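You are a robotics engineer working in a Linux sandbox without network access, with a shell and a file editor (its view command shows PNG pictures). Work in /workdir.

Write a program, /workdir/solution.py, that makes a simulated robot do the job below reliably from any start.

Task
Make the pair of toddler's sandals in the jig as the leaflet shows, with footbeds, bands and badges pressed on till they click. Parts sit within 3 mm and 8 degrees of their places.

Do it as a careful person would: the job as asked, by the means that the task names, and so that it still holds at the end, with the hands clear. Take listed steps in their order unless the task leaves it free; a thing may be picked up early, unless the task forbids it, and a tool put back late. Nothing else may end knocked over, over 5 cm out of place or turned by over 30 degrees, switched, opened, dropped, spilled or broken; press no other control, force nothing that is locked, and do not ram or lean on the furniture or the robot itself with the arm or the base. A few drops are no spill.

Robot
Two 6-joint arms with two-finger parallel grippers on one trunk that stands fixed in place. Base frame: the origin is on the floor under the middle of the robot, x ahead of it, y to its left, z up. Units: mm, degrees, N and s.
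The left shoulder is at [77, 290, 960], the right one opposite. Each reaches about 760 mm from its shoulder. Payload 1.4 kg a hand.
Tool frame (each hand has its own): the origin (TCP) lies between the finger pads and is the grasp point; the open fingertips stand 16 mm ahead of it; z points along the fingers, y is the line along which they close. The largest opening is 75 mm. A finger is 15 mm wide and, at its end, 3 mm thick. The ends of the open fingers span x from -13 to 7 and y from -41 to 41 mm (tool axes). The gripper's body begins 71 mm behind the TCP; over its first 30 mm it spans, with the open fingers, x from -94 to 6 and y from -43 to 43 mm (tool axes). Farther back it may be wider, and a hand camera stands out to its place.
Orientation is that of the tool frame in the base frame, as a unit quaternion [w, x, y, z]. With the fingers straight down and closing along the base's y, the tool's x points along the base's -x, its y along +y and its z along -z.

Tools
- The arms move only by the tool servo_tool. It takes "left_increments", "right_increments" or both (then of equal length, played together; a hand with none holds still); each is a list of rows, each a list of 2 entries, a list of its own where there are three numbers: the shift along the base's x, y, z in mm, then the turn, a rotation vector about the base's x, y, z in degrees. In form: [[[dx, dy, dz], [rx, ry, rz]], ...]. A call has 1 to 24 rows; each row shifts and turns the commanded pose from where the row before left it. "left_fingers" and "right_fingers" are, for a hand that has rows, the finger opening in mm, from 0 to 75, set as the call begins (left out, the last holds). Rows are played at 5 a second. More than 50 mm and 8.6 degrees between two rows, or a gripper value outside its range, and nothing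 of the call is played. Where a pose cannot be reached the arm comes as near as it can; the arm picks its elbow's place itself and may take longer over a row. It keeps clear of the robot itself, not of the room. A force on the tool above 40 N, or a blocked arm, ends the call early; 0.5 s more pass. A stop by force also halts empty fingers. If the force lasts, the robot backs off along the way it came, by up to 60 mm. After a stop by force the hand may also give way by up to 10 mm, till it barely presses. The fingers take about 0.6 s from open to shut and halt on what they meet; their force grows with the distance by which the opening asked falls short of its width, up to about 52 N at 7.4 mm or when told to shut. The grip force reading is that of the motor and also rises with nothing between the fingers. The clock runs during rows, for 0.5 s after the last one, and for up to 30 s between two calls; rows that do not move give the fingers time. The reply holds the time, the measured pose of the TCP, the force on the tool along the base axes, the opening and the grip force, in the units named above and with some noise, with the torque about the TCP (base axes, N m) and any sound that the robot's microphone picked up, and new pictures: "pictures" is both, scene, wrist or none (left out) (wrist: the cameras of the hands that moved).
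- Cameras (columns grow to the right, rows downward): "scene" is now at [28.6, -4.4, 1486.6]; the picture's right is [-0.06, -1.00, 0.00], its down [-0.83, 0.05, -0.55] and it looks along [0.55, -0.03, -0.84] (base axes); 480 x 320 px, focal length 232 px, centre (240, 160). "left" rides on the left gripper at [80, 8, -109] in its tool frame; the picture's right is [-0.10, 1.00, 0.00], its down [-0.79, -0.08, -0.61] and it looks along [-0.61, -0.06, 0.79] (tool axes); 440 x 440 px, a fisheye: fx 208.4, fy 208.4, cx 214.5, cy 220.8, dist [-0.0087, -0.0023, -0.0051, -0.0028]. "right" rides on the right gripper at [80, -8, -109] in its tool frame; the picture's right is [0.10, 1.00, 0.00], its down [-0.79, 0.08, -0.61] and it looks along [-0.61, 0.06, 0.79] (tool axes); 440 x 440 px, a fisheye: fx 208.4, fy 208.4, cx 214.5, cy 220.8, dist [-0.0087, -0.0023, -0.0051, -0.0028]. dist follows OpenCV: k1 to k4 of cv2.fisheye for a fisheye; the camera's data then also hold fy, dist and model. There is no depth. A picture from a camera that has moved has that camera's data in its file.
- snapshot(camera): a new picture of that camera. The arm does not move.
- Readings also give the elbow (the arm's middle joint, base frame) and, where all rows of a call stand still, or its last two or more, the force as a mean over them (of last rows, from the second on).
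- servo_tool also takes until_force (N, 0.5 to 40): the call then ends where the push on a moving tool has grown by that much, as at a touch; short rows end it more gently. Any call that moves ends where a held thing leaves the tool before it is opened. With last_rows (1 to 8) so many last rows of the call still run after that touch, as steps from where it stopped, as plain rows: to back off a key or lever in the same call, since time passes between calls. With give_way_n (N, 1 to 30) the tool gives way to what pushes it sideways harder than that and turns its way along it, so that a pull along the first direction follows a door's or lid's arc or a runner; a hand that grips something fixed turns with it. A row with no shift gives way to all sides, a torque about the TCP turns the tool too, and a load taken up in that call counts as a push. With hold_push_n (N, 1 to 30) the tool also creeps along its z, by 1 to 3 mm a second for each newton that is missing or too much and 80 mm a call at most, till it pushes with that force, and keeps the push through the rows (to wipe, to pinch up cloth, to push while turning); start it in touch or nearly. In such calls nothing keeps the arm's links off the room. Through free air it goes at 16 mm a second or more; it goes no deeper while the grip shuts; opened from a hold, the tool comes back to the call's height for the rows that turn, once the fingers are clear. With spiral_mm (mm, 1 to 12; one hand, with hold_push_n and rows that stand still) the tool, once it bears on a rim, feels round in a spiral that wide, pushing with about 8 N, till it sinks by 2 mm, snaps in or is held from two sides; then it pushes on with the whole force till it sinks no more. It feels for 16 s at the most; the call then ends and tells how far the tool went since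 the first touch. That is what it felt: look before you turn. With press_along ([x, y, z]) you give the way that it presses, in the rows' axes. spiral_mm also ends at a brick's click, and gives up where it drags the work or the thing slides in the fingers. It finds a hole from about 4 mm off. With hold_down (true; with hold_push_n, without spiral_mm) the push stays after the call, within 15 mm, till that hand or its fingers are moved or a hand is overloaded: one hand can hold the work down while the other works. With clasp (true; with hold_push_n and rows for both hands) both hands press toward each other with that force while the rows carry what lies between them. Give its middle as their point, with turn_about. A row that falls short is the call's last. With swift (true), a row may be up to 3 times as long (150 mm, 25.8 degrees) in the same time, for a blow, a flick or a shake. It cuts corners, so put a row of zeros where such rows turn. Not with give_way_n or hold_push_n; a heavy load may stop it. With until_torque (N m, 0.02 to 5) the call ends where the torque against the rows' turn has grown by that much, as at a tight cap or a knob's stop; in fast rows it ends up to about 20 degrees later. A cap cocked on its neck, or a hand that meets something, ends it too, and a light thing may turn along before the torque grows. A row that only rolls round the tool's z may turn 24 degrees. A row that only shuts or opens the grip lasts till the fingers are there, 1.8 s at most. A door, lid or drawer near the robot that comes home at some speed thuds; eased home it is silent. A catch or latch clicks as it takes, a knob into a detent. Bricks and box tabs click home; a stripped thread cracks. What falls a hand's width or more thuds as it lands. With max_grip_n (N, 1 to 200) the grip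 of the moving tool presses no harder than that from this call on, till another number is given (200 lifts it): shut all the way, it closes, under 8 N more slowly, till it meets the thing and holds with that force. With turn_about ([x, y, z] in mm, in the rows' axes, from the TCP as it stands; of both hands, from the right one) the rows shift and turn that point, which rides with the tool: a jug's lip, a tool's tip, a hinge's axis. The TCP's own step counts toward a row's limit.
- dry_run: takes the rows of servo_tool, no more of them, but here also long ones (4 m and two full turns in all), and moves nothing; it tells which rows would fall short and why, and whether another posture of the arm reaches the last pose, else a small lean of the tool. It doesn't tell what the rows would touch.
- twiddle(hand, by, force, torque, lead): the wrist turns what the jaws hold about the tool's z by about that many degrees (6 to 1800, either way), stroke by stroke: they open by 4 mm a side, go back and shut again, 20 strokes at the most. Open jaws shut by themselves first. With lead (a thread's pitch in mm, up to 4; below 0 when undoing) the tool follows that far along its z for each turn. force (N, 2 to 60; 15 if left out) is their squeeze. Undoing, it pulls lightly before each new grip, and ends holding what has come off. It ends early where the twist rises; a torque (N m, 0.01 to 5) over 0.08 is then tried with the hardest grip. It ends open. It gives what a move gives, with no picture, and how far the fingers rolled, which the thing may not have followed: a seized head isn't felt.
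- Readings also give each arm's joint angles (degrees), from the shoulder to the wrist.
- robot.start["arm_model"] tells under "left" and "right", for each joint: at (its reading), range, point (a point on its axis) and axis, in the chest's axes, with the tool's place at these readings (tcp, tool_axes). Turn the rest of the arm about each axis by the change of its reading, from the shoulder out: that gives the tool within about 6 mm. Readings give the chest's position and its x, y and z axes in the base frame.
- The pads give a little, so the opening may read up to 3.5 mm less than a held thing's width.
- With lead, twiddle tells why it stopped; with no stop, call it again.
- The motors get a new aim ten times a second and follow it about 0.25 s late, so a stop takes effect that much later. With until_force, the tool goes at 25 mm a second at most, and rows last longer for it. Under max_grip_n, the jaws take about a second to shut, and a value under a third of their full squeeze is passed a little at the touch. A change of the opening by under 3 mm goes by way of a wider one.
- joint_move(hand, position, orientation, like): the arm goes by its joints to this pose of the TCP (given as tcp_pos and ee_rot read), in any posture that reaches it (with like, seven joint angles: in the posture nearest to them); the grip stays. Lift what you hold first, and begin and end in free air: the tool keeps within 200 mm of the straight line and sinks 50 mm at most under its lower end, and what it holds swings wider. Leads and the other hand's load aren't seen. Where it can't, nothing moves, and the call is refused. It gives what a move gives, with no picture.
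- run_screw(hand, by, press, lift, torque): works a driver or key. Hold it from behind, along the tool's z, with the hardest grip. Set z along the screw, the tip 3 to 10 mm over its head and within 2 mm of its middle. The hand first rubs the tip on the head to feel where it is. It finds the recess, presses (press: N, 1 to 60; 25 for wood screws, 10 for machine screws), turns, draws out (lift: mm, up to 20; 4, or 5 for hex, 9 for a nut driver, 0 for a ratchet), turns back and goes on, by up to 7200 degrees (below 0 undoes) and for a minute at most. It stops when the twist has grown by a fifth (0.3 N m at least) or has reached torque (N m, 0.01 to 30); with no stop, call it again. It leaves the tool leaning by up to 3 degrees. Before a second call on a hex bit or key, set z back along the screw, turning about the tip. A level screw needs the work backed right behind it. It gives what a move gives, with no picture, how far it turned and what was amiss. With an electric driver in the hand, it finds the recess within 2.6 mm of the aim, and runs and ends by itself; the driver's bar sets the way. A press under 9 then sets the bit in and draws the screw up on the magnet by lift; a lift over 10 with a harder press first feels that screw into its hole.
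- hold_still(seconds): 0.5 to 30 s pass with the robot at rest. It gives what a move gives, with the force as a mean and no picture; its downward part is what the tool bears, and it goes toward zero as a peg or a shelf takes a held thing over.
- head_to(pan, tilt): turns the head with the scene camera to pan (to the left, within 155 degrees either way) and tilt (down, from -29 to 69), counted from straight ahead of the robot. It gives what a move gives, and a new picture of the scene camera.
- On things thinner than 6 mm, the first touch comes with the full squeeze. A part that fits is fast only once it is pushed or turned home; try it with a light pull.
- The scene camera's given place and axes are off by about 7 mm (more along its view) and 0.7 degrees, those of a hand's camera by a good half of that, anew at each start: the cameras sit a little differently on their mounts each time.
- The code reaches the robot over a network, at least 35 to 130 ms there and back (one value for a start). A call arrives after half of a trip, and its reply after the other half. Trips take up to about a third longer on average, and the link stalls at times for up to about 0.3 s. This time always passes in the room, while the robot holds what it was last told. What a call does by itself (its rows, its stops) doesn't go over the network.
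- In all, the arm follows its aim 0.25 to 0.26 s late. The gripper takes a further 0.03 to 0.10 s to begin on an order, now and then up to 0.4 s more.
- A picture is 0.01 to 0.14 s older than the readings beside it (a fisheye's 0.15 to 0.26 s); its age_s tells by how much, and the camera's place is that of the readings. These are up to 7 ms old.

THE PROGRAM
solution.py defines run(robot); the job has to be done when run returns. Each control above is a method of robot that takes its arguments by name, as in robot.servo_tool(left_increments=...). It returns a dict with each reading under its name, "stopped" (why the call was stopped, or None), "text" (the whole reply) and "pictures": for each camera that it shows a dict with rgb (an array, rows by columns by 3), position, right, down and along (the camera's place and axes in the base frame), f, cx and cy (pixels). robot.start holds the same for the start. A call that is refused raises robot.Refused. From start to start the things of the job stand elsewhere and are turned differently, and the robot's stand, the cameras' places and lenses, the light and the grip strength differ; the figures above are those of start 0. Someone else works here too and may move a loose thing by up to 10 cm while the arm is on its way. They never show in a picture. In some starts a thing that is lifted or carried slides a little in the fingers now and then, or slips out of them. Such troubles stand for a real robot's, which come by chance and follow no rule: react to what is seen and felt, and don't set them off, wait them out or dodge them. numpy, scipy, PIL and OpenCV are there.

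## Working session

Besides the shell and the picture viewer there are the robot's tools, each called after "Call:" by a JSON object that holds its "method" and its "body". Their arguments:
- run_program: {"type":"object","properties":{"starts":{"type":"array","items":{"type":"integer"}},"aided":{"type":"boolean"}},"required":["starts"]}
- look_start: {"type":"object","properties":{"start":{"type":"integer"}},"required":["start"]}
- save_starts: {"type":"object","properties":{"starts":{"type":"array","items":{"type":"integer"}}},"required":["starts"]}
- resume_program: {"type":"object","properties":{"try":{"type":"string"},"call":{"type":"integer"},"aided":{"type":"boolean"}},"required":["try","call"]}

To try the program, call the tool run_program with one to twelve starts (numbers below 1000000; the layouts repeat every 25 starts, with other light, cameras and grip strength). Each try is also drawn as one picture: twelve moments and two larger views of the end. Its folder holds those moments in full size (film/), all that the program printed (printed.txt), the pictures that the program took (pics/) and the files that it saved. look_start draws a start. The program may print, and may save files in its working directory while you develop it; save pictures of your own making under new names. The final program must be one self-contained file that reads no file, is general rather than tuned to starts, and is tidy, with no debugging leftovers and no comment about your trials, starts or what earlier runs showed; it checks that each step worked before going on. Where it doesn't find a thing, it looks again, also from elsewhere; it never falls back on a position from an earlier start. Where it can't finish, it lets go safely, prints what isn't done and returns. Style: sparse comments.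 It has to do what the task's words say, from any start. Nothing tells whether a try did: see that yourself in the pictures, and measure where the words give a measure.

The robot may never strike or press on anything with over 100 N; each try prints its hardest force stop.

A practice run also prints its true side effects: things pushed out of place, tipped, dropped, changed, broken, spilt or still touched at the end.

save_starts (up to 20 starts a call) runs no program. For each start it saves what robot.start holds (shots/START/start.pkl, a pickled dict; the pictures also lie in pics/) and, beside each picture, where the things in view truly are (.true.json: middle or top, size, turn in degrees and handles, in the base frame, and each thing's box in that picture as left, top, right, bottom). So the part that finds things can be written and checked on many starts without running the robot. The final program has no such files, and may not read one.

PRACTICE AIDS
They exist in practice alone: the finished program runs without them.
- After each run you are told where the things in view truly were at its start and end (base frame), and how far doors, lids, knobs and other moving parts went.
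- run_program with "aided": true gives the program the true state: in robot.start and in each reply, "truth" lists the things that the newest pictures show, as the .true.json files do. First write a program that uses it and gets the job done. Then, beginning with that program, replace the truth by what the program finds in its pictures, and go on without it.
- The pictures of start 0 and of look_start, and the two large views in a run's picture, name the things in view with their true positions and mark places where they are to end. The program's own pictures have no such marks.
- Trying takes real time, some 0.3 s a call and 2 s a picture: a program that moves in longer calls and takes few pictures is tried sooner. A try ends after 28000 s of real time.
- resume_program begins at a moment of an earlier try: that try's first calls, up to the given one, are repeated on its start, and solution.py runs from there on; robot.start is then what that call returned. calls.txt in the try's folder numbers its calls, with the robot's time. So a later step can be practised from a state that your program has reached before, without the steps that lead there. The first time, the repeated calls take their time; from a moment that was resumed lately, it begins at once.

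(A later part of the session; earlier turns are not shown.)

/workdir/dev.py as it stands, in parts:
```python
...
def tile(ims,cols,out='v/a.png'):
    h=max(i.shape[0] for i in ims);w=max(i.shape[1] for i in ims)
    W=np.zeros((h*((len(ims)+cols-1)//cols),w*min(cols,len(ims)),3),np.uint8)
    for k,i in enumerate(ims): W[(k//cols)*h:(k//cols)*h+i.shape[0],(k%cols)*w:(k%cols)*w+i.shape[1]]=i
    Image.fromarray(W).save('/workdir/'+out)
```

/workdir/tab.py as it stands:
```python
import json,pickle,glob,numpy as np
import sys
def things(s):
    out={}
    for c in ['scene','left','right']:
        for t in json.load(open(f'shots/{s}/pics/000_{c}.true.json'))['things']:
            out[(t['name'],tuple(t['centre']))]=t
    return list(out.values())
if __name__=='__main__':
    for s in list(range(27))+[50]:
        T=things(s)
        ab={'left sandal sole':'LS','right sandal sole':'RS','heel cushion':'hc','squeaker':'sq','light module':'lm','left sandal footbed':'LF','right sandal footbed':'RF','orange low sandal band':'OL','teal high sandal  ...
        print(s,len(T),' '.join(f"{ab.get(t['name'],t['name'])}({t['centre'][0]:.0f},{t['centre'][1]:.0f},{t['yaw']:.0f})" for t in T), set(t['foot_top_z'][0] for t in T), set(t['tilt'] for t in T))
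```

View /workdir/start0/pics/000_scene.png

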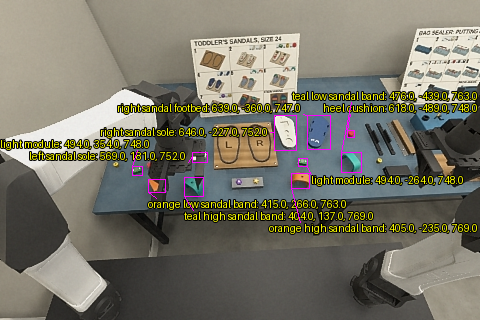

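```bash
cd /workdir && python3 tab.py; cat shots/0/pics/000_scene.true.json | head -c 1800; ls runs runs/006_start2/pics | head -40; cat mont.py jig1.py
```

```text
0 16 LS(569,181,168) hc(512,305,174) sq(522,436,86) lm(494,354,108) RS(646,-227,-88) hc(618,-489,21) sq(480,-554,-153) lm(494,-264,-105) LF(772,322,175) OL(415,266,-148) TH(404,137,52) YS(415,-81,-90) RF(639,-360,-117) TL(476,-439,18) OH(405,-235,75) PF(415,-20,-90) {740.0, 751.0} {0}
1 16 LS(513,429,102) hc(443,563,20) sq(637,397,-105) lm(679,683,120) RS(504,45,-90) hc(389,-223,87) sq(588,118,-4) lm(361,35,-86) LF(600,555,-86) OL(315,561,150) TH(293,390,-54) YS(315,219,-90) RF(408,-87,-102) TL(325,116,-51) OH(650,-54,-56) PF(315,280,-90) {740.0, 751.0} {0}
2 16 LS(468,232,-85) hc(548,502,-72) sq(260,288,-100) lm(433,500,-66) RS(502,-167,64) hc(248,-322,178) sq(265,-123,127) lm(288,-74,-94) LF(443,390,-106) OL(315,497,-176) TH(244,342,-11) YS(265,19,-90) RF(527,-328,113) TL(282,205,15) OH(267,-387,-153) PF(265,80,-90) {740.0, 751.0} {0}
3 16 LS(493,107,91) hc(654,280,176) sq(509,358,-180) lm(373,282,-67) RS(500,-294,-83) hc(283,-420,2) sq(356,-370,-104) lm(350,-444,-102) LF(509,225,-96) OL(295,234,-46) TH(295,368,-20) YS(265,-131,-90) RF(522,-439,-117) TL(327,-285,139) OH(238,-225,-72) PF(265,-70,-90) {740.0, 751.0} {0}
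4 16 LS(496,248,-89) hc(488,502,16) sq(438,518,-66) lm(604,354,117) RS(421,-128,-95) hc(585,-405,-98) sq(624,-341,-93) lm(339,-208,179) LF(484,373,-92) OL(338,287,158) TH(305,419,-136) YS(315,19,-90) RF(508,-241,-93) TL(329,-349,6) OH(509,-409,-47) PF(315,80,-90) {740.0, 751.0} {0}
5 16 LS(735,394,88) hc(486,382,-8) sq(391,232,-13) lm(375,400,103) RS(534,-196,-87) hc(364,-323,77) sq(368,-427,-30) lm(336,-227,-26) LF(574,271,96) OL(376,155,137) TH(495,160,115) YS(365,-31,-90) RF(600,-325,-88) TL(423,-446,110) OH(573,-439,-139) PF(365,30,-90) {740.0, 751.0} {0}
6 16 LS(559,166,-81) hc(476,296,12) sq(420,361,44) lm(342,392,52) RS(534,-437,78) hc(613,-265,-127) sq(493,-520,170) lm(380,-322,100) LF(640,301,-77) OL(345,126,147) TH(367,205,53) YS(315,-81,-90) RF(495,-267,-147) TL(297,-407,100) OH(307,-296,39) PF(315,-20,-90) {740.0, 751.0} {0}
7 16 LS(206,135,8) hc(255,284,-93) sq(416,252,-61) lm(344,71,-38) RS(345,-291,97) hc(489,-499,-88) sq(584,-438,-9) lm(533,-353,-83) LF(388,155,98) OL(537,-57,83) TH(240,355,124) YS(215,-131,-90) RF(342,-428,-84) TL(223,-542,139) OH(202,-267,-59) PF(215,-70,-90) {740.0, 751.0} {0}
8 16 LS(532,149,-93) hc(679,67,138) sq(431,276,59) lm(352,311,-22) RS(512,-229,-89) hc(387,-217,144) sq(341,-447,-29) lm(508,-419,44) LF(616,279,-115) OL(392,132,-172) TH(653,409,66) YS(365,-81,-90) RF(569,-334,85) TL(664,-512,-178) OH(409,-375,-132) PF(365,-20,-90) {740.0, 751.0} {0}
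9 16 LS(415,137,-94) hc(246,144,59) sq(297,-3,83) lm(285,200,70) RS(415,-311,96) hc(518,-520,138) sq(299,-248,-153) lm(264,-197,156) LF(620,258,-178) OL(338,324,104) TH(419,326,57) YS(265,-131,-90) RF(548,-438,-93) TL(241,-308,91) OH(275,-432,138) PF(265,-70,-90) {740.0, 751.0} {0}
10 16 LS(444,189,128) hc(668,391,-151) sq(238,163,78) lm(479,413,55) RS(449,-226,-105) hc(294,-436,-88) sq(255,-358,22) lm(310,-125,138) LF(323,404,-83) OL(311,234,-104) TH(537,358,-113) YS(265,-31,-90) RF(672,-364,-11) TL(291,-260,135) OH(372,-385,-131) PF(265,30,-90) {740.0, 751.0} {0}
11 16 LS(577,197,88) hc(348,77,175) sq(489,403,-141) lm(560,447,-83) RS(432,-189,103) hc(417,-465,-42) sq(553,-392,-96) lm(731,-330,90) LF(516,315,-88) OL(349,383,-159) TH(419,201,-67) YS(365,-31,-90) RF(533,-304,-91) TL(326,-329,81) OH(717,-391,-156) PF(365,30,-90) {740.0, 751.0} {0}
12 15 LS(515,138,-92) hc(646,335,46) sq(317,369,131) RS(468,-253,86) hc(588,-478,38) sq(562,-433,-156) lm(606,-283,29) LF(464,284,-95) OL(300,248,-128) TH(536,384,108) YS(315,-81,-90) RF(511,-353,-90) TL(314,-200,48) OH(307,-357,-35) PF(315,-20,-90) {740.0, 751.0} {0}
13 16 LS(571,123,84) hc(407,327,106) sq(425,405,-37) lm(302,322,-80) RS(560,-213,-85) hc(418,-411,-23) sq(478,-407,33) lm(366,-414,32) LF(574,266,-73) OL(523,375,164) TH(275,390,-96) YS(315,-81,-90) RF(539,-325,-84) TL(301,-223,-4) OH(381,-334,66) PF(315,-20,-90) {740.0, 751.0} {0}
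14 16 LS(505,72,109) hc(454,385,173) sq(600,164,16) lm(264,7,-155) RS(493,-298,95) hc(344,-415,113) sq(236,-294,115) lm(357,-300,-87) LF(432,235,-73) OL(297,163,-71) TH(273,268,-108) YS(265,-131,-90) RF(522,-412,-89) TL(258,-446,47) OH(487,-524,74) PF(265,-70,-90) {740.0, 751.0} {0}
15 15 LS(362,263,-175) hc(516,386,33) lm(536,183,-16) RS(444,-251,-86) hc(408,-473,-129) sq(323,-178,-162) lm(588,-244,-117) LF(523,265,-91) OL(458,100,-37) TH(273,137,-70) YS(315,-81,-90) RF(511,-353,-90) TL(302,-351,76) OH(584,-455,18) PF(315,-20,-90) {740.0, 751.0} {0, 3}
16 16 LS(231,72,179) hc(257,284,-3) sq(305,33,-76) RS(458,-286,-88) hc(554,-534,-64) sq(329,-426,-21) lm(312,-259,4) LF(502,197,-98) OL(524,83,41) TH(291,218,8) YS(265,-131,-90) RF(493,-443,-87) TL(357,-534,-79) OH(254,-234,66) PF(265,-70,-90) leaflet(683,-100,-93) {740.0, 751.0} {0}
17 16 LS(459,198,94) hc(311,355,-1) sq(308,450,80) lm(583,452,88) RS(465,-201,83) hc(469,-444,145) sq(307,-364,129) lm(602,-328,70) LF(512,324,-105) OL(288,130,-118) TH(247,263,-84) YS(265,-31,-90) RF(450,-311,-92) TL(366,-457,-96) OH(657,-417,55) PF(265,30,-90) {740.0, 751.0} {0}
18 16 LS(467,67,100) hc(658,145,-65) sq(332,111,70) lm(633,342,-71) RS(481,-310,92) hc(466,-430,0) sq(350,-447,83) lm(318,-366,29) LF(470,249,-75) OL(347,381,-177) TH(295,260,99) YS(265,-131,-90) RF(646,-444,76) TL(289,-230,58) OH(237,-350,-12) PF(265,-70,-90) {740.0, 751.0} {0}
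19 16 LS(501,125,-90) hc(491,412,148) sq(322,210,-87) lm(296,41,31) RS(529,-240,-94) hc(374,-373,102) sq(400,-417,-70) lm(353,-316,-25) LF(547,282,-90) OL(632,184,-100) TH(308,122,-83) YS(315,-81,-90) RF(557,-360,-89) TL(340,-215,5) OH(325,-432,32) PF(315,-20,-90) {740.0, 751.0} {0}
20 16 LS(582,485,-74) hc(513,282,-18) sq(374,458,155) lm(302,266,-102) RS(555,-152,-72) hc(330,-195,117) sq(284,-329,-23) lm(418,-276,126) LF(503,361,-90) OL(294,350,24) TH(386,203,-115) YS(315,19,-90) RF(601,-322,108) TL(428,-382,-100) OH(281,167,-61) PF(315,80,-90) {740.0, 751.0} {0, 3}
21 16 LS(521,234,-92) hc(585,384,-151) sq(590,430,5) lm(358,312,113) RS(515,-124,67) hc(554,-436,78) sq(298,-87,-119) lm(309,-241,54) LF(474,394,-163) OL(332,143,66) TH(312,478,160) YS(315,19,-90) RF(507,-280,-88) TL(346,-318,27) PF(315,80,-90) leaflet(757,90,-93) {740.0, 751.0} {0}
22 16 LS(577,198,-95) hc(350,295,94) sq(406,232,-168) lm(342,468,-89) RS(602,-206,53) hc(428,-393,52) sq(386,-197,-121) lm(345,-443,156) LF(520,353,-89) OL(352,157,69) TH(525,478,-24) YS(365,-31,-90) RF(693,-358,-81) TL(399,-288,-5) OH(575,-463,15) PF(365,30,-90) {740.0, 751.0} {0}
23 16 LS(490,135,-95) hc(565,418,-164) sq(358,262,48) lm(436,302,69) RS(506,-249,-85) hc(308,-319,-45) sq(478,-433,151) lm(552,-476,124) LF(573,289,98) OL(333,121,-30) TH(291,283,66) YS(315,-81,-90) RF(510,-363,-88) TL(333,-246,-74) OH(369,-405,-138) PF(315,-20,-90) {740.0, 751.0} {0}
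24 15 LS(555,141,-81) sq(486,229,-3) lm(449,389,-120) RS(621,-214,102) hc(453,-452,-1) sq(400,-330,-119) lm(388,-475,144) LF(606,288,-72) OL(401,197,111) TH(574,427,-142) YS(415,-81,-90) RF(598,-417,-164) TL(407,-201,-146) OH(736,-431,-44) PF(415,-20,-90) {740.0, 751.0} {0}
25 16 LS(569,181,168) hc(512,305,174) sq(522,436,86) lm(494,354,108) RS(646,-227,-88) hc(618,-489,21) sq(480,-554,-153) lm(494,-264,-105) LF(772,322,175) OL(415,266,-148) TH(404,137,52) YS(415,-81,-90) RF(639,-360,-117) TL(476,-439,18) OH(405,-235,75) PF(415,-20,-90) {740.0, 751.0} {0}
26 16 LS(513,429,102) hc(443,563,20) lm(679,683,120) RS(504,45,-90) hc(389,-223,87) sq(588,118,-4) lm(361,35,-86) LF(600,555,-86) OL(315,561,150) TH(293,390,-54) YS(315,219,-90) RF(408,-87,-102) TL(325,116,-51) OH(650,-54,-56) PF(315,280,-90) sealer handle(330,-300,-90) {740.0, 751.0} {0}
50 16 LS(569,181,168) hc(512,305,174) sq(522,436,86) lm(494,354,108) RS(646,-227,-88) hc(618,-489,21) sq(480,-554,-153) lm(494,-264,-105) LF(772,322,175) OL(415,266,-148) TH(404,137,52) YS(415,-81,-90) RF(639,-360,-117) TL(476,-439,18) OH(405,-235,75) PF(415,-20,-90) {740.0, 751.0} {0}
{"time_s": 0.0, "things": [{"name": "left sandal sole", "centre": [569.0, 181.0, 752.0], "size": [78.0, 173.0, 25.0], "yaw": 168.0, "tilt": 0, "foot_top_z": [740.0, 765.0], "box": [192, 152, 207, 162]}, {"name": "heel cushion", "centre": [512.0, 305.0, 748.0], "size": [26.0, 26.0, 16.0], "yaw": 174.0, "tilt": 0, "foot_top_z": [740.0, 756.0]}, {"name": "squeaker", "centre": [522.0, 436.0, 748.0], "size": [16.0, 16.0, 16.0], "yaw": 86.0, "tilt": 0, "foot_top_z": [740.0, 756.0]}, {"name": "light module", "centre": [494.0, 354.0, 748.0], "size": [30.0, 22.0, 16.0], "yaw": 108.0, "tilt": 0, "foot_top_z": [740.0, 756.0], "box": [132, 166, 142, 175]}, {"name":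 "right sandal sole", "centre": [646.0, -227.0, 752.0], "size": [78.0, 173.0, 25.0], "yaw": -88.0, "tilt": 0, "foot_top_z": [740.0, 765.0], "box": [274, 115, 296, 150]}, {"name": "heel cushion", "centre": [618.0, -489.0, 748.0], "size": [26.0, 26.0, 16.0], "yaw": 21.0, "tilt": 0, "foot_top_z": [740.0, 756.0], "box": [347, 130, 354, 137]}, {"name": "squeaker", "centre": [480.0, -554.0, 748.0], "size": [16.0, 16.0, 16.0], "yaw": -153.0, "tilt": 0, "foot_top_z": [740.0, 756.0]}, {"name": "light module", "centre": [494.0, -264.0, 748.0], "size": [30.0, 22.0, 16.0], "yaw": -105.0, "tilt": 0, "foot_top_z": [740.0, 756.0], "box": [298, 158, 307, 166]}, {"name": "left sandal footbed", "centre": [772.0, 322.0, 747.0], "size": [78.0, 173.0, 14.0], "yaw": 175.0, "tilt": 0, "foot_top_z": [740.0, 754.0]}, {"name": "orange low sandal band", "centre": [415.0, 266.0, 763.0], "size": [69.0, 28.0, 45.0], "yaw": -148.0, "tilt": 0, "foot_top_z": [740.0, 785.0], "box": [148, 179, 165, 192]}, {"name": "teal high sandal band", "centre": [404.0, 137.0, 769.0], "size": [60.0, 28.0, 57.0], "yaw": 52.0, "tilt": 0, "foot_top_z": [740.0, 797.0], "boxruns:
002_start1
004_start2
005_start2
006_start2
007_start2

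runs/006_start2/pics:
000_left.json
000_left.png
000_right.json
000_right.png
000_scene.json
000_scene.png
004_left.json
004_left.png
005_left.json
005_left.png
006_left.json
006_left.png
007_left.json
007_left.png
009_left.json
009_left.png
010_left.json
010_left.png
011_left.json
011_left.png
012_left.json
012_left.png
013_left.json
013_left.png
015_left.json
015_left.png
016_left.json
016_left.png
017_left.json
017_left.png
018_left.json
018_left.png
import sys
from PIL import Image
def mont(files,out,cols=3,scale=1.0,rot=True,crop=None):
    ims=[]
    for f in files:
        im=Image.open(f).convert('RGB')
        if crop: im=im.crop(crop)
        if rot and 'scene' not in f and 'film' not in f: im=im.rotate(180)
        ims.append(im.resize((int(im.width*scale),int(im.height*scale)),Image.LANCZOS))
    w=max(i.width for i in ims);h=max(i.height for i in ims)
    W=Image.new('RGB',(w*min(cols,len(ims)),h*((len(ims)+cols-1)//cols)))
    for k,i in enumerate(ims): W.paste(i,((k%cols)*w,(k//cols)*h))
    W.save(out)
if __name__=='__main__':
    mont(sys.argv[3:],'v/a.png',int(sys.argv[1]),float(sys.argv[2]))
from vis import *
import sys
L=[o for o in pickle.load(open('runs/006_start2/log.pkl','rb')) if o['tag'] in 'hr' and o['tag']]
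BAD={}
for h in ('left','right'):
    m=np.load(f'med_{h}.npy');b=((m.max(2)<100)&(m[...,2]-m[...,0]<10)).astype(np.uint8)
    b=cv2.morphologyEx(b,cv2.MORPH_OPEN,np.ones((2,2)));BAD[h]=cv2.dilate(b,np.ones((7,7))).astype(np.float32)
def prep(o):
    c=Cam(o['pictures'][o['hand']]);c.F=cv2.GaussianBlur(c.img.astype(np.float32),(0,0),.6)
    r,g,b=c.F.transpose(2,0,1);w=(r-b)/(r+b+10);c.wood=np.clip((w-.08)/.12,0,1)*np.clip((.6-w)/.08,0,1);c.tab=np.clip((-w-.0)/.08,0,1)*np.clip((g-55)/15,0,1);c.bad=BAD[o['hand']];c.o=o
    return c
J0=np.array([440,50,755.])
def plate(a,b,th,eye):
    M,t,v=outline(densify(rect(a,b),4),0,0,eye)
    return np.c_[M,np.where(v,-th,0)],np.c_[t,0*v],v
if __name__=='__main__':
    C=[prep(o) for o in L]
    ims=[]
    for c in C:
        x=np.zeros(6);R0,p0=c.R,c.p-J0
        pose=lambda x:(rv(x[:3]/57.3)@R0,p0+x[3:])
        for Ls in (30,20,12,8,5,3,3):
            R,p=pose(x);P,T,v=plate(216,238,12,p);uv,n=imgn(c,P,T,R,p)
            d,g,_=search(c.F,c.wood,c.bad,uv,n,Ls,c.tab);m=(uv+n*d[:,None])[g]
            f=lambda x:np.r_[np.einsum('ij,ij->i',c.proj(P[g],*pose(x))-m,n[g]),x[:3]/3,x[3:]/12]
            x=least_squares(f,x,loss='cauchy',f_scale=max(.7,Ls/4)).x
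        c.R,c.p=pose(x);c.x=x
        r=f(x)[:-6];c.q=(g.sum(),np.median(abs(r)))
    pickle.dump([(c.R,c.p) for c in C],open('jig1.pkl','wb'))
    for c in C[::6]:print(c.o['hand'],c.x.round(1),c.q)
    A=np.array([c.ortho(0,0,0,260,240,.25) for c in C if c.p[2]>170 and c.q[1]<.15 and c.q[0]>150]).astype(float)
    tile([np.median(A,0).astype(np.uint8)],1)
```

```bash
cd /workdir && python3 - <<'E'
from dev import *
L=pickle.load(open('runs/006_start2/log.pkl','rb'))
P=[o for o in L if o['tag']=='p' and o.get('pictures')]
print(len(P))
ims=[o['pictures'][o['hand']]['rgb'][::-1,::-1] for o in P]
tile(ims[:16],4,'v/a.png'); tile(ims[16:32],4,'v/b.png')
E
```

```text
36
```

View /workdir/v/a.png

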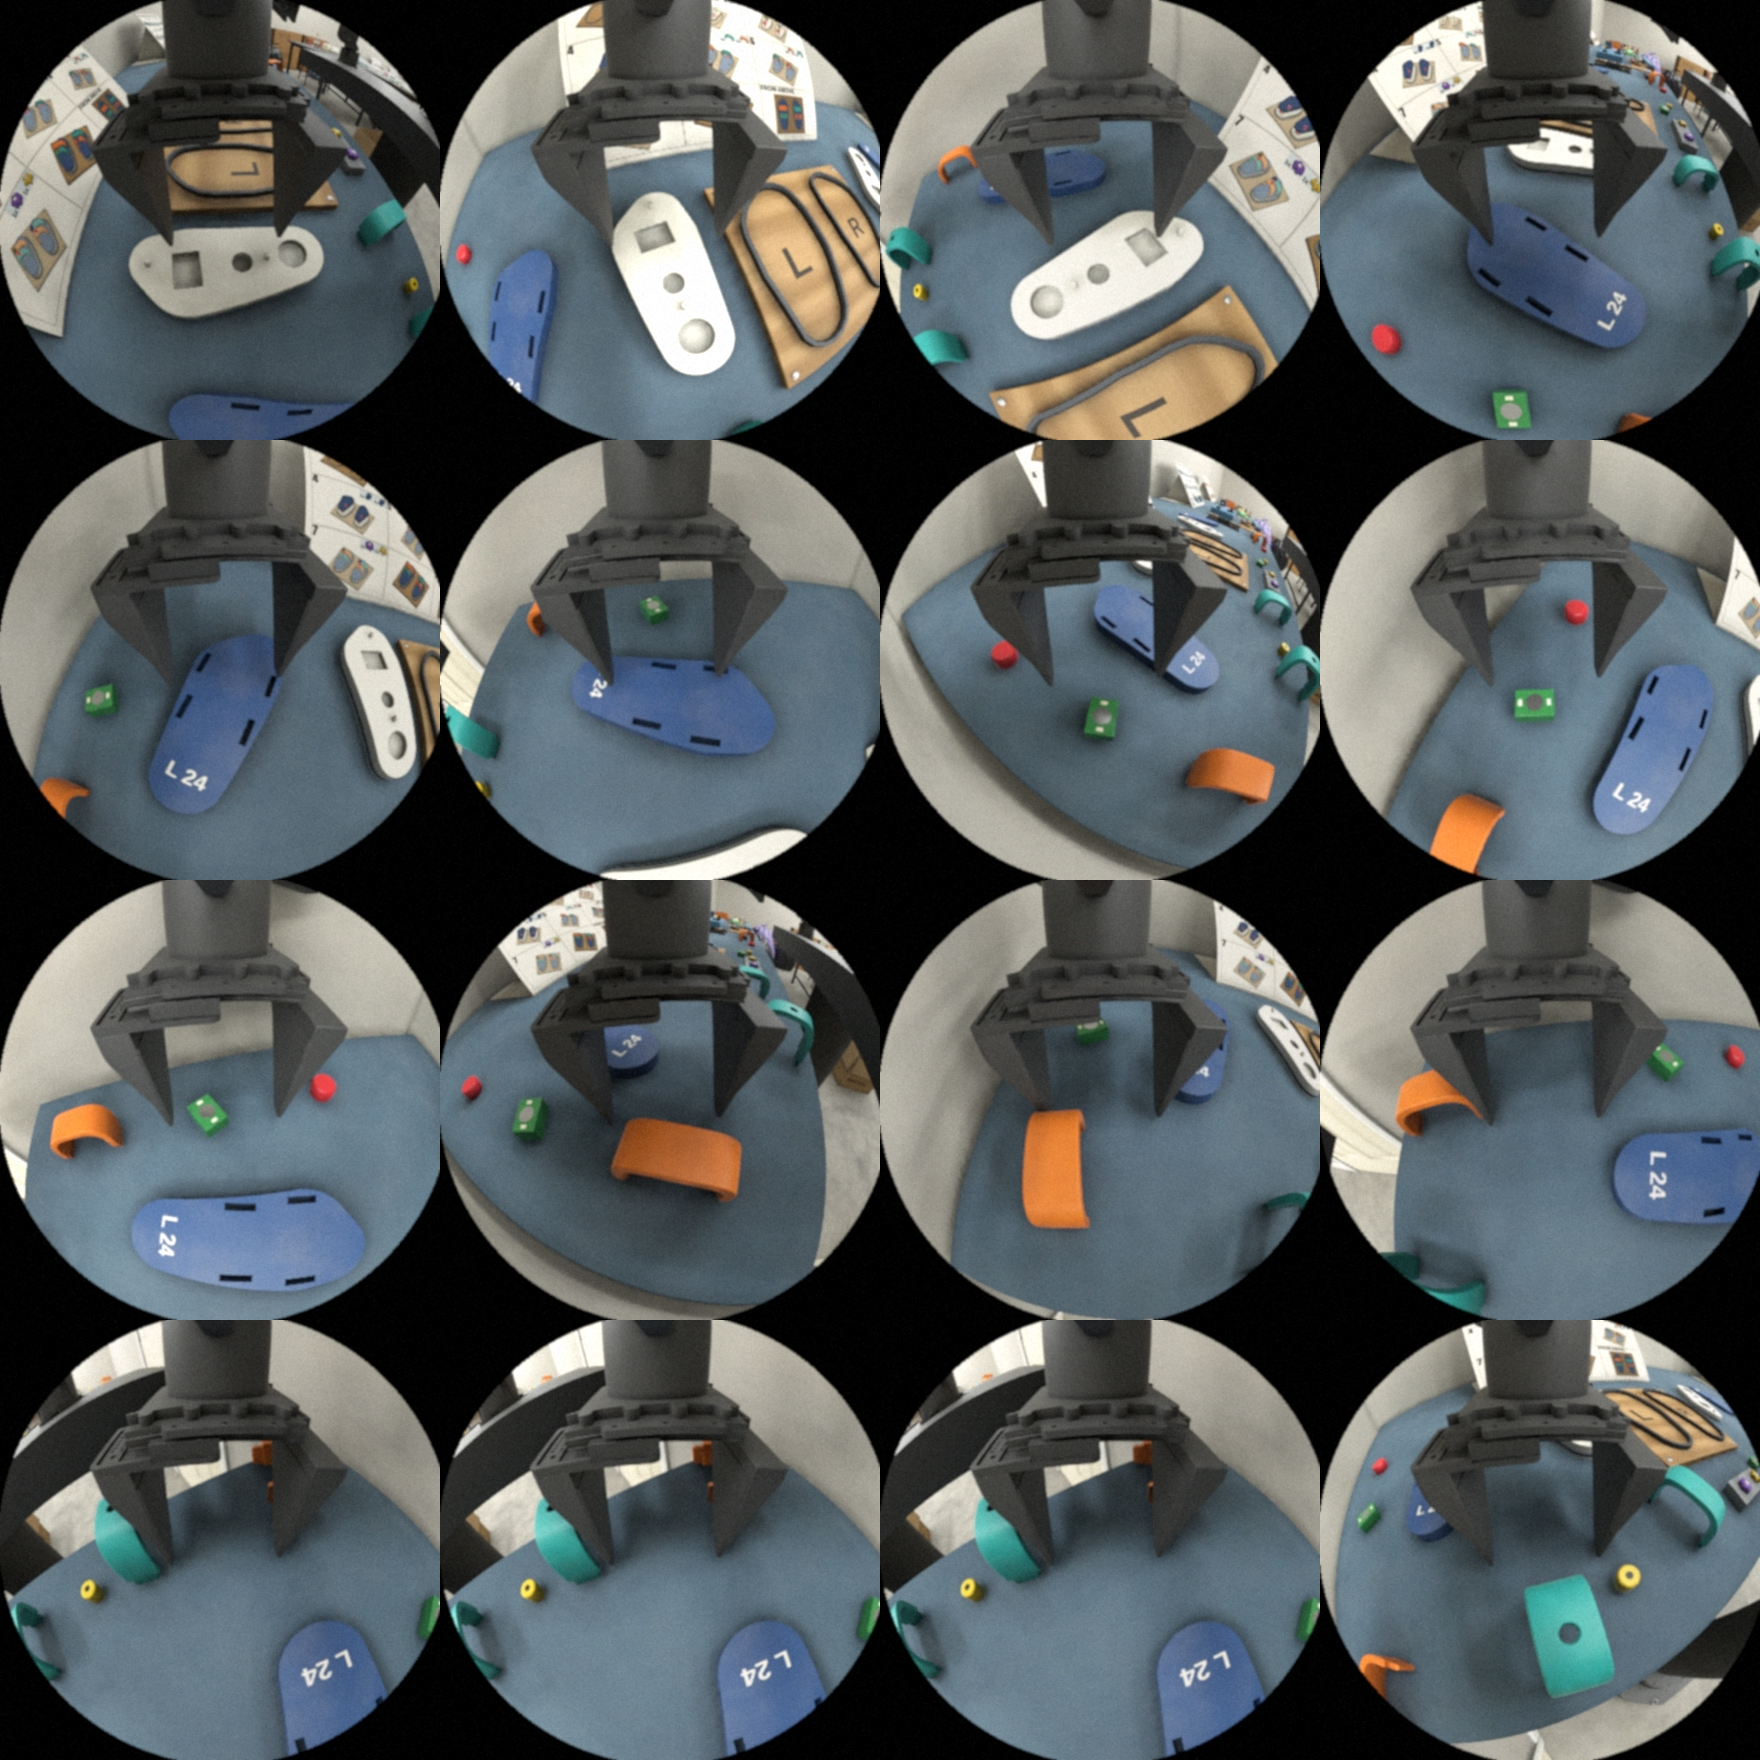

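View /workdir/v/b.png

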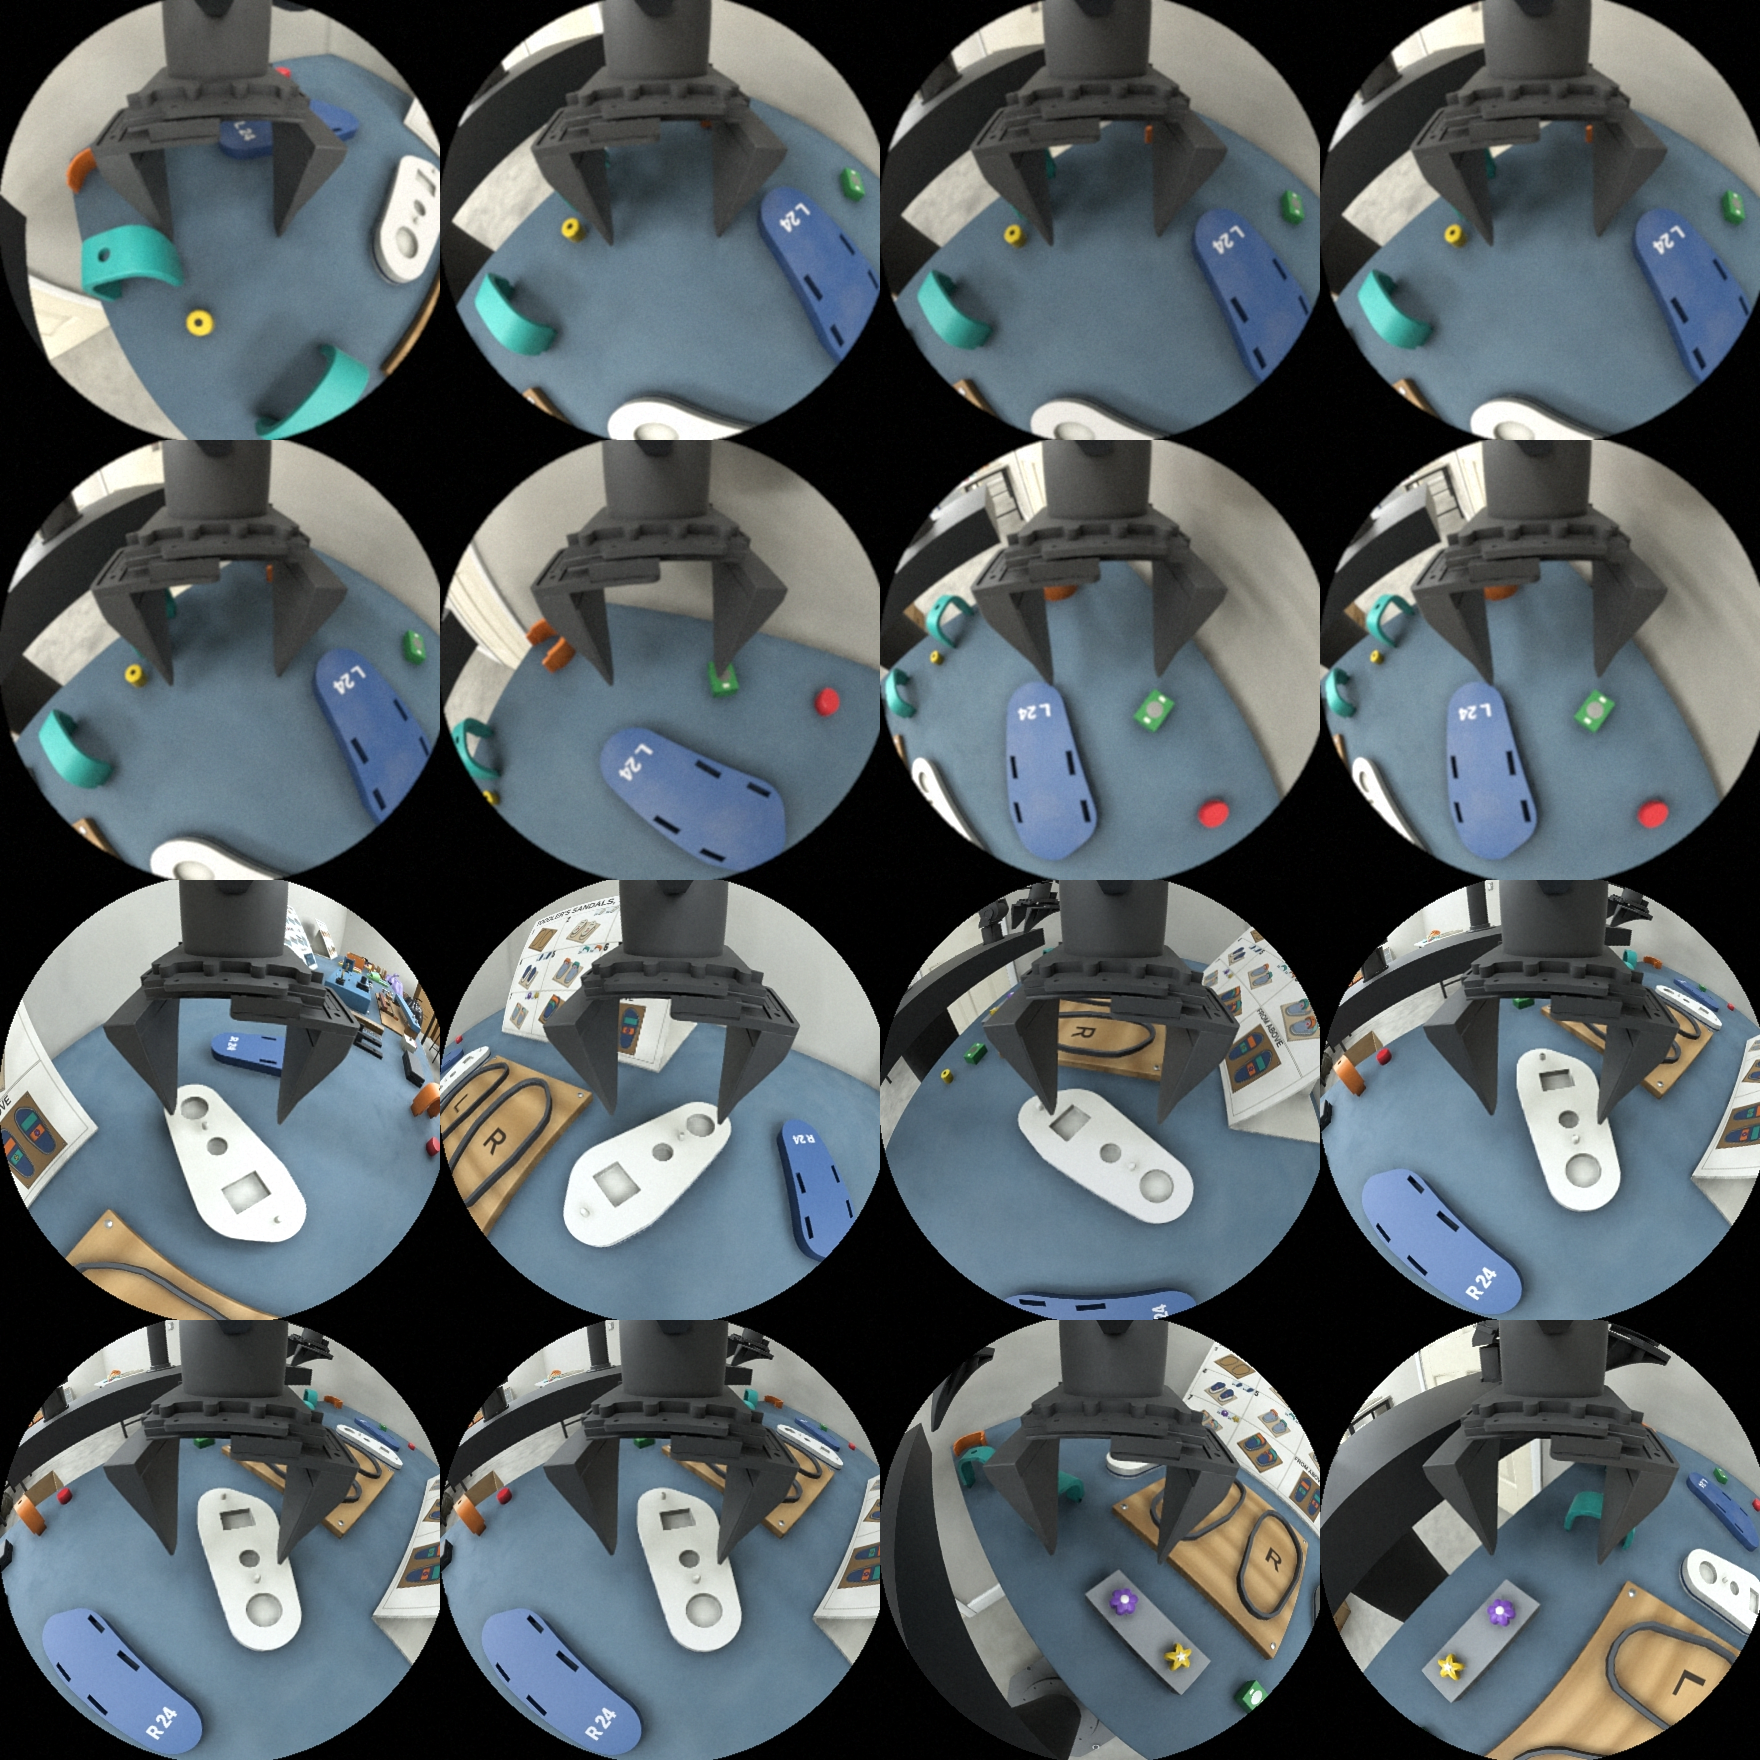

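```bash
cd /workdir && cat > col.py <<'E'
from dev import *
from tab import things
np.set_printoptions(precision=2,suppress=True,linewidth=170)
def chroma(img):
    F=cv2.GaussianBlur(img.astype(np.float32),(0,0),.8);L=np.log(F+8);return np.dstack([L[...,0]-L[...,1],L[...,2]-L[...,1]]),F
def wb(C,F):
    m=np.array([-.21,.15]);c=C[::3,::3].reshape(-1,2)[F[::3,::3,1].ravel()>50]
    for r in (.17,.12,.1,.08,.08):m=np.median(c[np.linalg.norm(c-m,axis=1)<r],0)
    return m
ims=[]
for s in range(0,27):
    S=pickle.load(open(f'shots/{s}/start.pkl','rb'));o=[]
    for h in ('left','right','scene'):
        im=S['pictures'][h]['rgb'];C,F=chroma(im);m=wb(C,F);k=np.linalg.norm(C-m,axis=2)<.06;o.append((m,int(np.median(F[...,1][k]))))
    print(s,*o)
    ims.append(cv2.resize(S['pictures']['left']['rgb'][::-1,::-1],None,fx=.6,fy=.6,interpolation=cv2.INTER_AREA))
tile(ims[:24],6)
E
python3 col.py
```

```text
0 (array([-0.17,  0.08], dtype=float32), 115) (array([-0.15,  0.06], dtype=float32), 127) (array([-0.15,  0.06], dtype=float32), 117)
1 (array([-0.17,  0.11], dtype=float32), 121) (array([-0.21,  0.12], dtype=float32), 131) (array([-0.17,  0.12], dtype=float32), 96)
2 (array([-0.17,  0.09], dtype=float32), 122) (array([-0.2 ,  0.12], dtype=float32), 143) (array([-0.24,  0.13], dtype=float32), 95)
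3 (array([-0.16,  0.1 ], dtype=float32), 103) (array([-0.15,  0.11], dtype=float32), 104) (array([-0.14,  0.11], dtype=float32), 96)
4 (array([-0.11,  0.05], dtype=float32), 112) (array([-0.14,  0.09], dtype=float32), 139) (array([-0.14,  0.06], dtype=float32), 102)
5 (array([-0.1 ,  0.05], dtype=float32), 102) (array([-0.11,  0.06], dtype=float32), 109) (array([-0.13,  0.08], dtype=float32), 102)
6 (array([-0.19,  0.14], dtype=float32), 99) (array([-0.13,  0.11], dtype=float32), 108) (array([-0.22,  0.16], dtype=float32), 90)
7 (array([-0.17,  0.08], dtype=float32), 110) (array([-0.12,  0.06], dtype=float32), 101) (array([-0.21,  0.1 ], dtype=float32), 104)
8 (array([-0.2 ,  0.11], dtype=float32), 118) (array([-0.13,  0.06], dtype=float32), 133) (array([-0.2 ,  0.11], dtype=float32), 113)
9 (array([-0.13,  0.06], dtype=float32), 100) (array([-0.13,  0.04], dtype=float32), 108) (array([-0.12,  0.08], dtype=float32), 94)
10 (array([-0.13,  0.04], dtype=float32), 133) (array([-0.14,  0.04], dtype=float32), 154) (array([-0.13,  0.05], dtype=float32), 111)
11 (array([-0.12,  0.05], dtype=float32), 96) (array([-0.11,  0.06], dtype=float32), 109) (array([-0.09,  0.02], dtype=float32), 123)
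12 (array([-0.15,  0.02], dtype=float32), 106) (array([-0.14,  0.07], dtype=float32), 119) (array([-0.22,  0.11], dtype=float32), 99)
13 (array([-0.15,  0.07], dtype=float32), 104) (array([-0.23,  0.13], dtype=float32), 102) (array([-0.13,  0.08], dtype=float32), 91)
14 (array([-0.17,  0.11], dtype=float32), 136) (array([-0.19,  0.12], dtype=float32), 151) (array([-0.16,  0.1 ], dtype=float32), 103)
15 (array([-0.17,  0.08], dtype=float32), 98) (array([-0.19,  0.1 ], dtype=float32), 110) (array([-0.21,  0.12], dtype=float32), 97)
16 (array([-0.1 ,  0.02], dtype=float32), 103) (array([-0.13,  0.04], dtype=float32), 107) (array([-0.08,  0.01], dtype=float32), 87)
17 (array([-0.17,  0.12], dtype=float32), 122) (array([-0.14,  0.09], dtype=float32), 144) (array([-0.12,  0.07], dtype=float32), 134)
18 (array([-0.08,  0.01], dtype=float32), 89) (array([-0.14,  0.06], dtype=float32), 117) (array([-0.1 ,  0.03], dtype=float32), 95)
19 (array([-0.15,  0.07], dtype=float32), 142) (array([-0.16,  0.09], dtype=float32), 125) (array([-0.16,  0.08], dtype=float32), 95)
20 (array([-0.11,  0.02], dtype=float32), 108) (array([-0.14,  0.05], dtype=float32), 108) (array([ 0.04, -0.05], dtype=float32), 89)
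21 (array([-0.11,  0.06], dtype=float32), 112) (array([-0.14,  0.07], dtype=float32), 125) (array([-0.13,  0.05], dtype=float32), 107)
22 (array([-0.17,  0.13], dtype=float32), 122) (array([-0.13,  0.1 ], dtype=float32), 156) (array([-0.15,  0.12], dtype=float32), 88)
23 (array([-0.21,  0.12], dtype=float32), 113) (array([-0.16,  0.1 ], dtype=float32), 93) (array([-0.15,  0.12], dtype=float32), 116)
24 (array([-0.19,  0.13], dtype=float32), 124) (array([-0.14,  0.11], dtype=float32), 135) (array([-0.13,  0.1 ], dtype=float32), 117)
25 (array([-0.14,  0.05], dtype=float32), 105) (array([-0.1 ,  0.05], dtype=float32), 109) (array([-0.15,  0.04], dtype=float32), 107)
26 (array([-0.16,  0.1 ], dtype=float32), 121) (array([-0.08,  0.05], dtype=float32), 142) (array([-0.14,  0.09], dtype=float32), 110)
```

View /workdir/v/a.png

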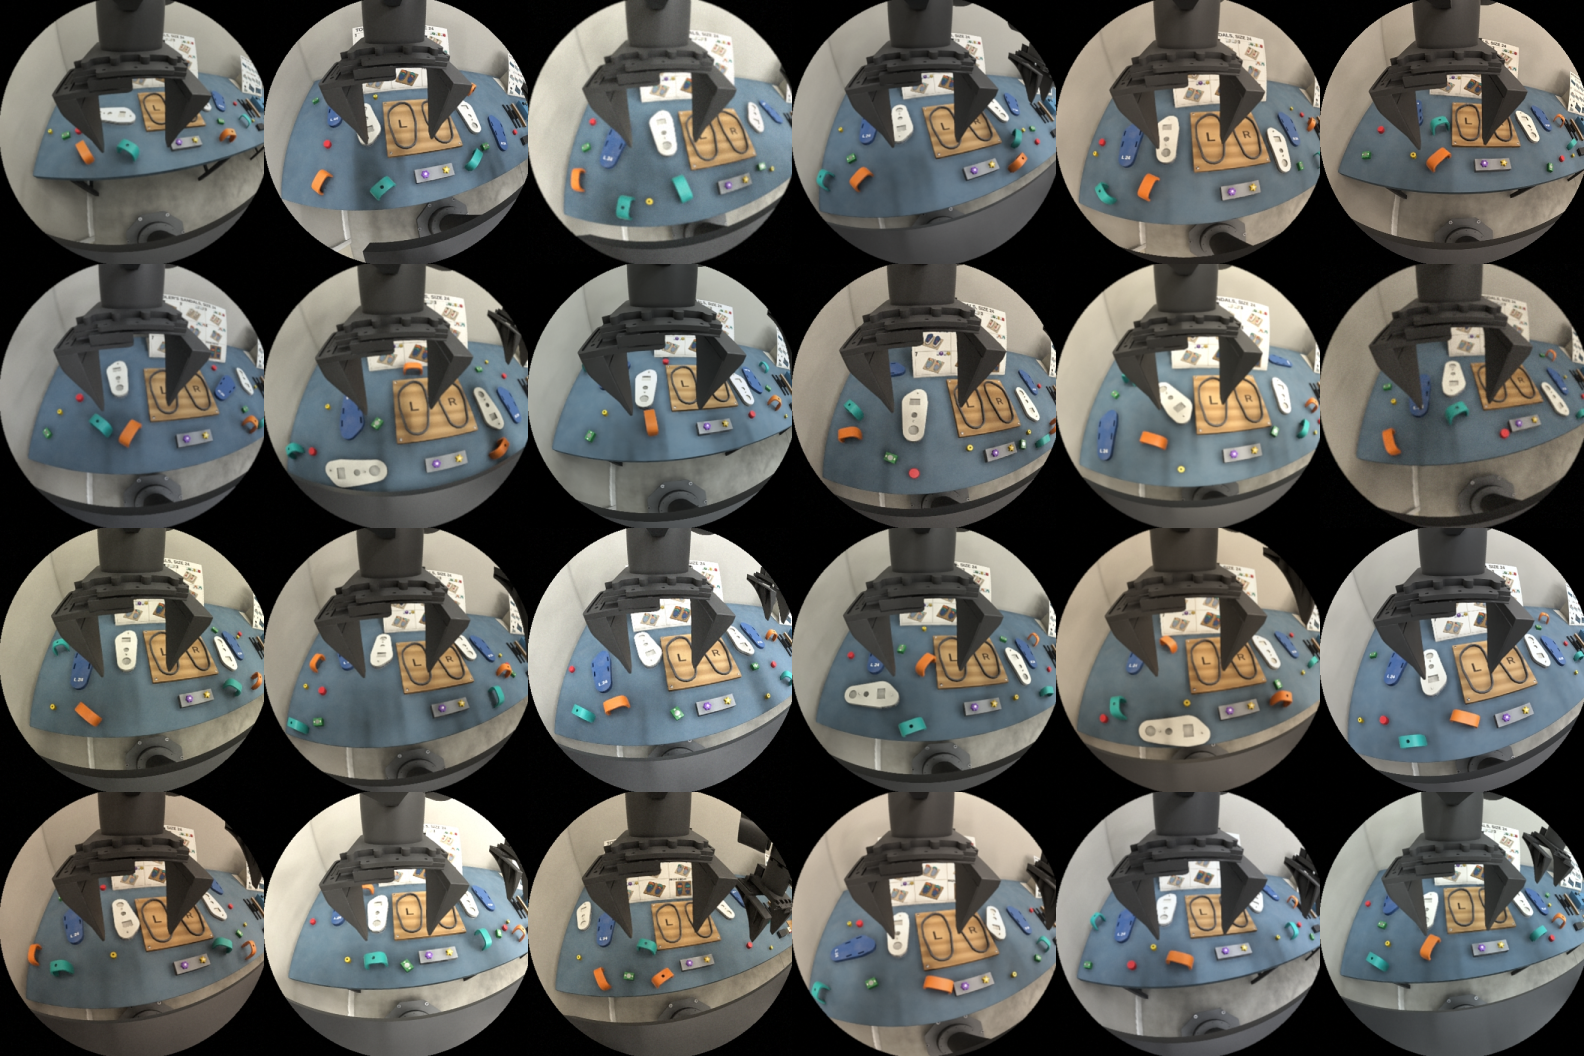

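```bash
cd /workdir && cat > col.py <<'E'
from dev import *
np.set_printoptions(precision=2,suppress=True,linewidth=170)
def prep(img):
    F=cv2.GaussianBlur(img.astype(np.float32),(0,0),.7);g=F[375:425,190:250].mean((0,1));return F*g.mean()/g,g
W=np.zeros((900,900,3),np.float32);N=np.zeros((900,900))
def add(F):
    s=F.sum(2)+15;gr=np.hypot(cv2.Sobel(F,-1,1,0),cv2.Sobel(F,-1,0,1)).max(2)
    m=(gr<50)&(s>120);m[330:]=0
    x=(F[...,0]-F[...,2])/s;y=(2*F[...,1]-F[...,0]-F[...,2])/s/1.73
    i=np.clip(450-y[m]*600,0,899).astype(int);j=np.clip(450+x[m]*600,0,899).astype(int)
    np.add.at(W,(i,j),F[m]);np.add.at(N,(i,j),1)
for s in range(0,27):
    S=pickle.load(open(f'shots/{s}/start.pkl','rb'));o=[]
    for h in ('left','right'):
        F,g=prep(S['pictures'][h]['rgb']);o.append((g/g.mean(),int(g.mean())))
        if h=='left':add(F)
    print(s,*o)
for o in pickle.load(open('runs/006_start2/log.pkl','rb')):
    if o['tag']=='p' and o.get('pictures'):add(prep(o['pictures'][o['hand']]['rgb'])[0])
im=np.clip(W/np.maximum(N,1)[...,None]*np.clip(.4+np.log1p(N)/5,0,1.5)[...,None],0,255).astype(np.uint8)
for k in range(-7,8):
    c=(70,70,70);im[450-k*60,::4]=c;im[::4,450+k*60]=c
    cv2.putText(im,f'{k/10}',(440+k*60,890),0,.4,(255,255,255));cv2.putText(im,f'{k/10}',(2,454-k*60),0,.4,(255,255,255))
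tile([im],1)
E
python3 col.py
```

```text
0 (array([1.02, 1.02, 0.96], dtype=float32), 44) (array([1.04, 1.02, 0.94], dtype=float32), 47)
1 (array([1.03, 1.01, 0.97], dtype=float32), 57) (array([1.  , 1.02, 0.99], dtype=float32), 59)
2 (array([1.02, 1.01, 0.97], dtype=float32), 79) (array([0.99, 1.02, 0.99], dtype=float32), 70)
3 (array([1.03, 1.01, 0.97], dtype=float32), 49) (array([1.03, 1.  , 0.97], dtype=float32), 44)
4 (array([1.08, 1.  , 0.92], dtype=float32), 62) (array([1.04, 1.  , 0.95], dtype=float32), 68)
5 (array([1.08, 1.  , 0.92], dtype=float32), 60) (array([1.09, 1.  , 0.91], dtype=float32), 42)
6 (array([0.99, 1.  , 1.01], dtype=float32), 61) (array([1.06, 0.99, 0.96], dtype=float32), 61)
7 (array([1.03, 1.02, 0.95], dtype=float32), 58) (array([1.09, 1.01, 0.91], dtype=float32), 45)
8 (array([0.99, 1.02, 0.99], dtype=float32), 48) (array([1.07, 1.01, 0.91], dtype=float32), 47)
9 (array([1.06, 1.01, 0.94], dtype=float32), 54) (array([1.07, 1.02, 0.91], dtype=float32), 49)
10 (array([1.06, 1.02, 0.93], dtype=float32), 59) (array([1.06, 1.03, 0.91], dtype=float32), 58)
11 (array([1.07, 1.01, 0.92], dtype=float32), 51) (array([1.08, 1.  , 0.92], dtype=float32), 51)
12 (array([1.07, 1.03, 0.9 ], dtype=float32), 57) (array([1.08, 1.01, 0.91], dtype=float32), 51)
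13 (array([1.06, 1.01, 0.93], dtype=float32), 52) (array([0.98, 1.03, 0.99], dtype=float32), 46)
14 (array([1.01, 1.01, 0.98], dtype=float32), 72) (array([1.  , 1.01, 0.99], dtype=float32), 67)
15 (array([1.03, 1.01, 0.96], dtype=float32), 60) (array([1.01, 1.02, 0.97], dtype=float32), 64)
16 (array([1.11, 1.01, 0.88], dtype=float32), 57) (array([1.08, 1.02, 0.9 ], dtype=float32), 52)
17 (array([1., 1., 1.], dtype=float32), 58) (array([1.03, 1.  , 0.97], dtype=float32), 63)
18 (array([1.13, 1.01, 0.87], dtype=float32), 47) (array([1.06, 1.02, 0.93], dtype=float32), 47)
19 (array([1.05, 1.01, 0.94], dtype=float32), 82) (array([1.03, 1.01, 0.96], dtype=float32), 65)
20 (array([1.08, 1.02, 0.9 ], dtype=float32), 52) (array([1.06, 1.02, 0.92], dtype=float32), 43)
21 (array([1.08, 1.  , 0.92], dtype=float32), 63) (array([1.06, 1.01, 0.93], dtype=float32), 59)
22 (array([1., 1., 1.], dtype=float32), 63) (array([1.06, 1.  , 0.94], dtype=float32), 65)
23 (array([0.99, 1.02, 0.99], dtype=float32), 64) (array([1.04, 1.01, 0.95], dtype=float32), 44)
24 (array([0.98, 1.01, 1.02], dtype=float32), 45) (array([1.03, 1.  , 0.98], dtype=float32), 49)
25 (array([1.05, 1.02, 0.93], dtype=float32), 53) (array([1.09, 1.  , 0.9 ], dtype=float32), 51)
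26 (array([1.01, 1.01, 0.98], dtype=float32), 43) (array([1.1, 1. , 0.9], dtype=float32), 59)
```

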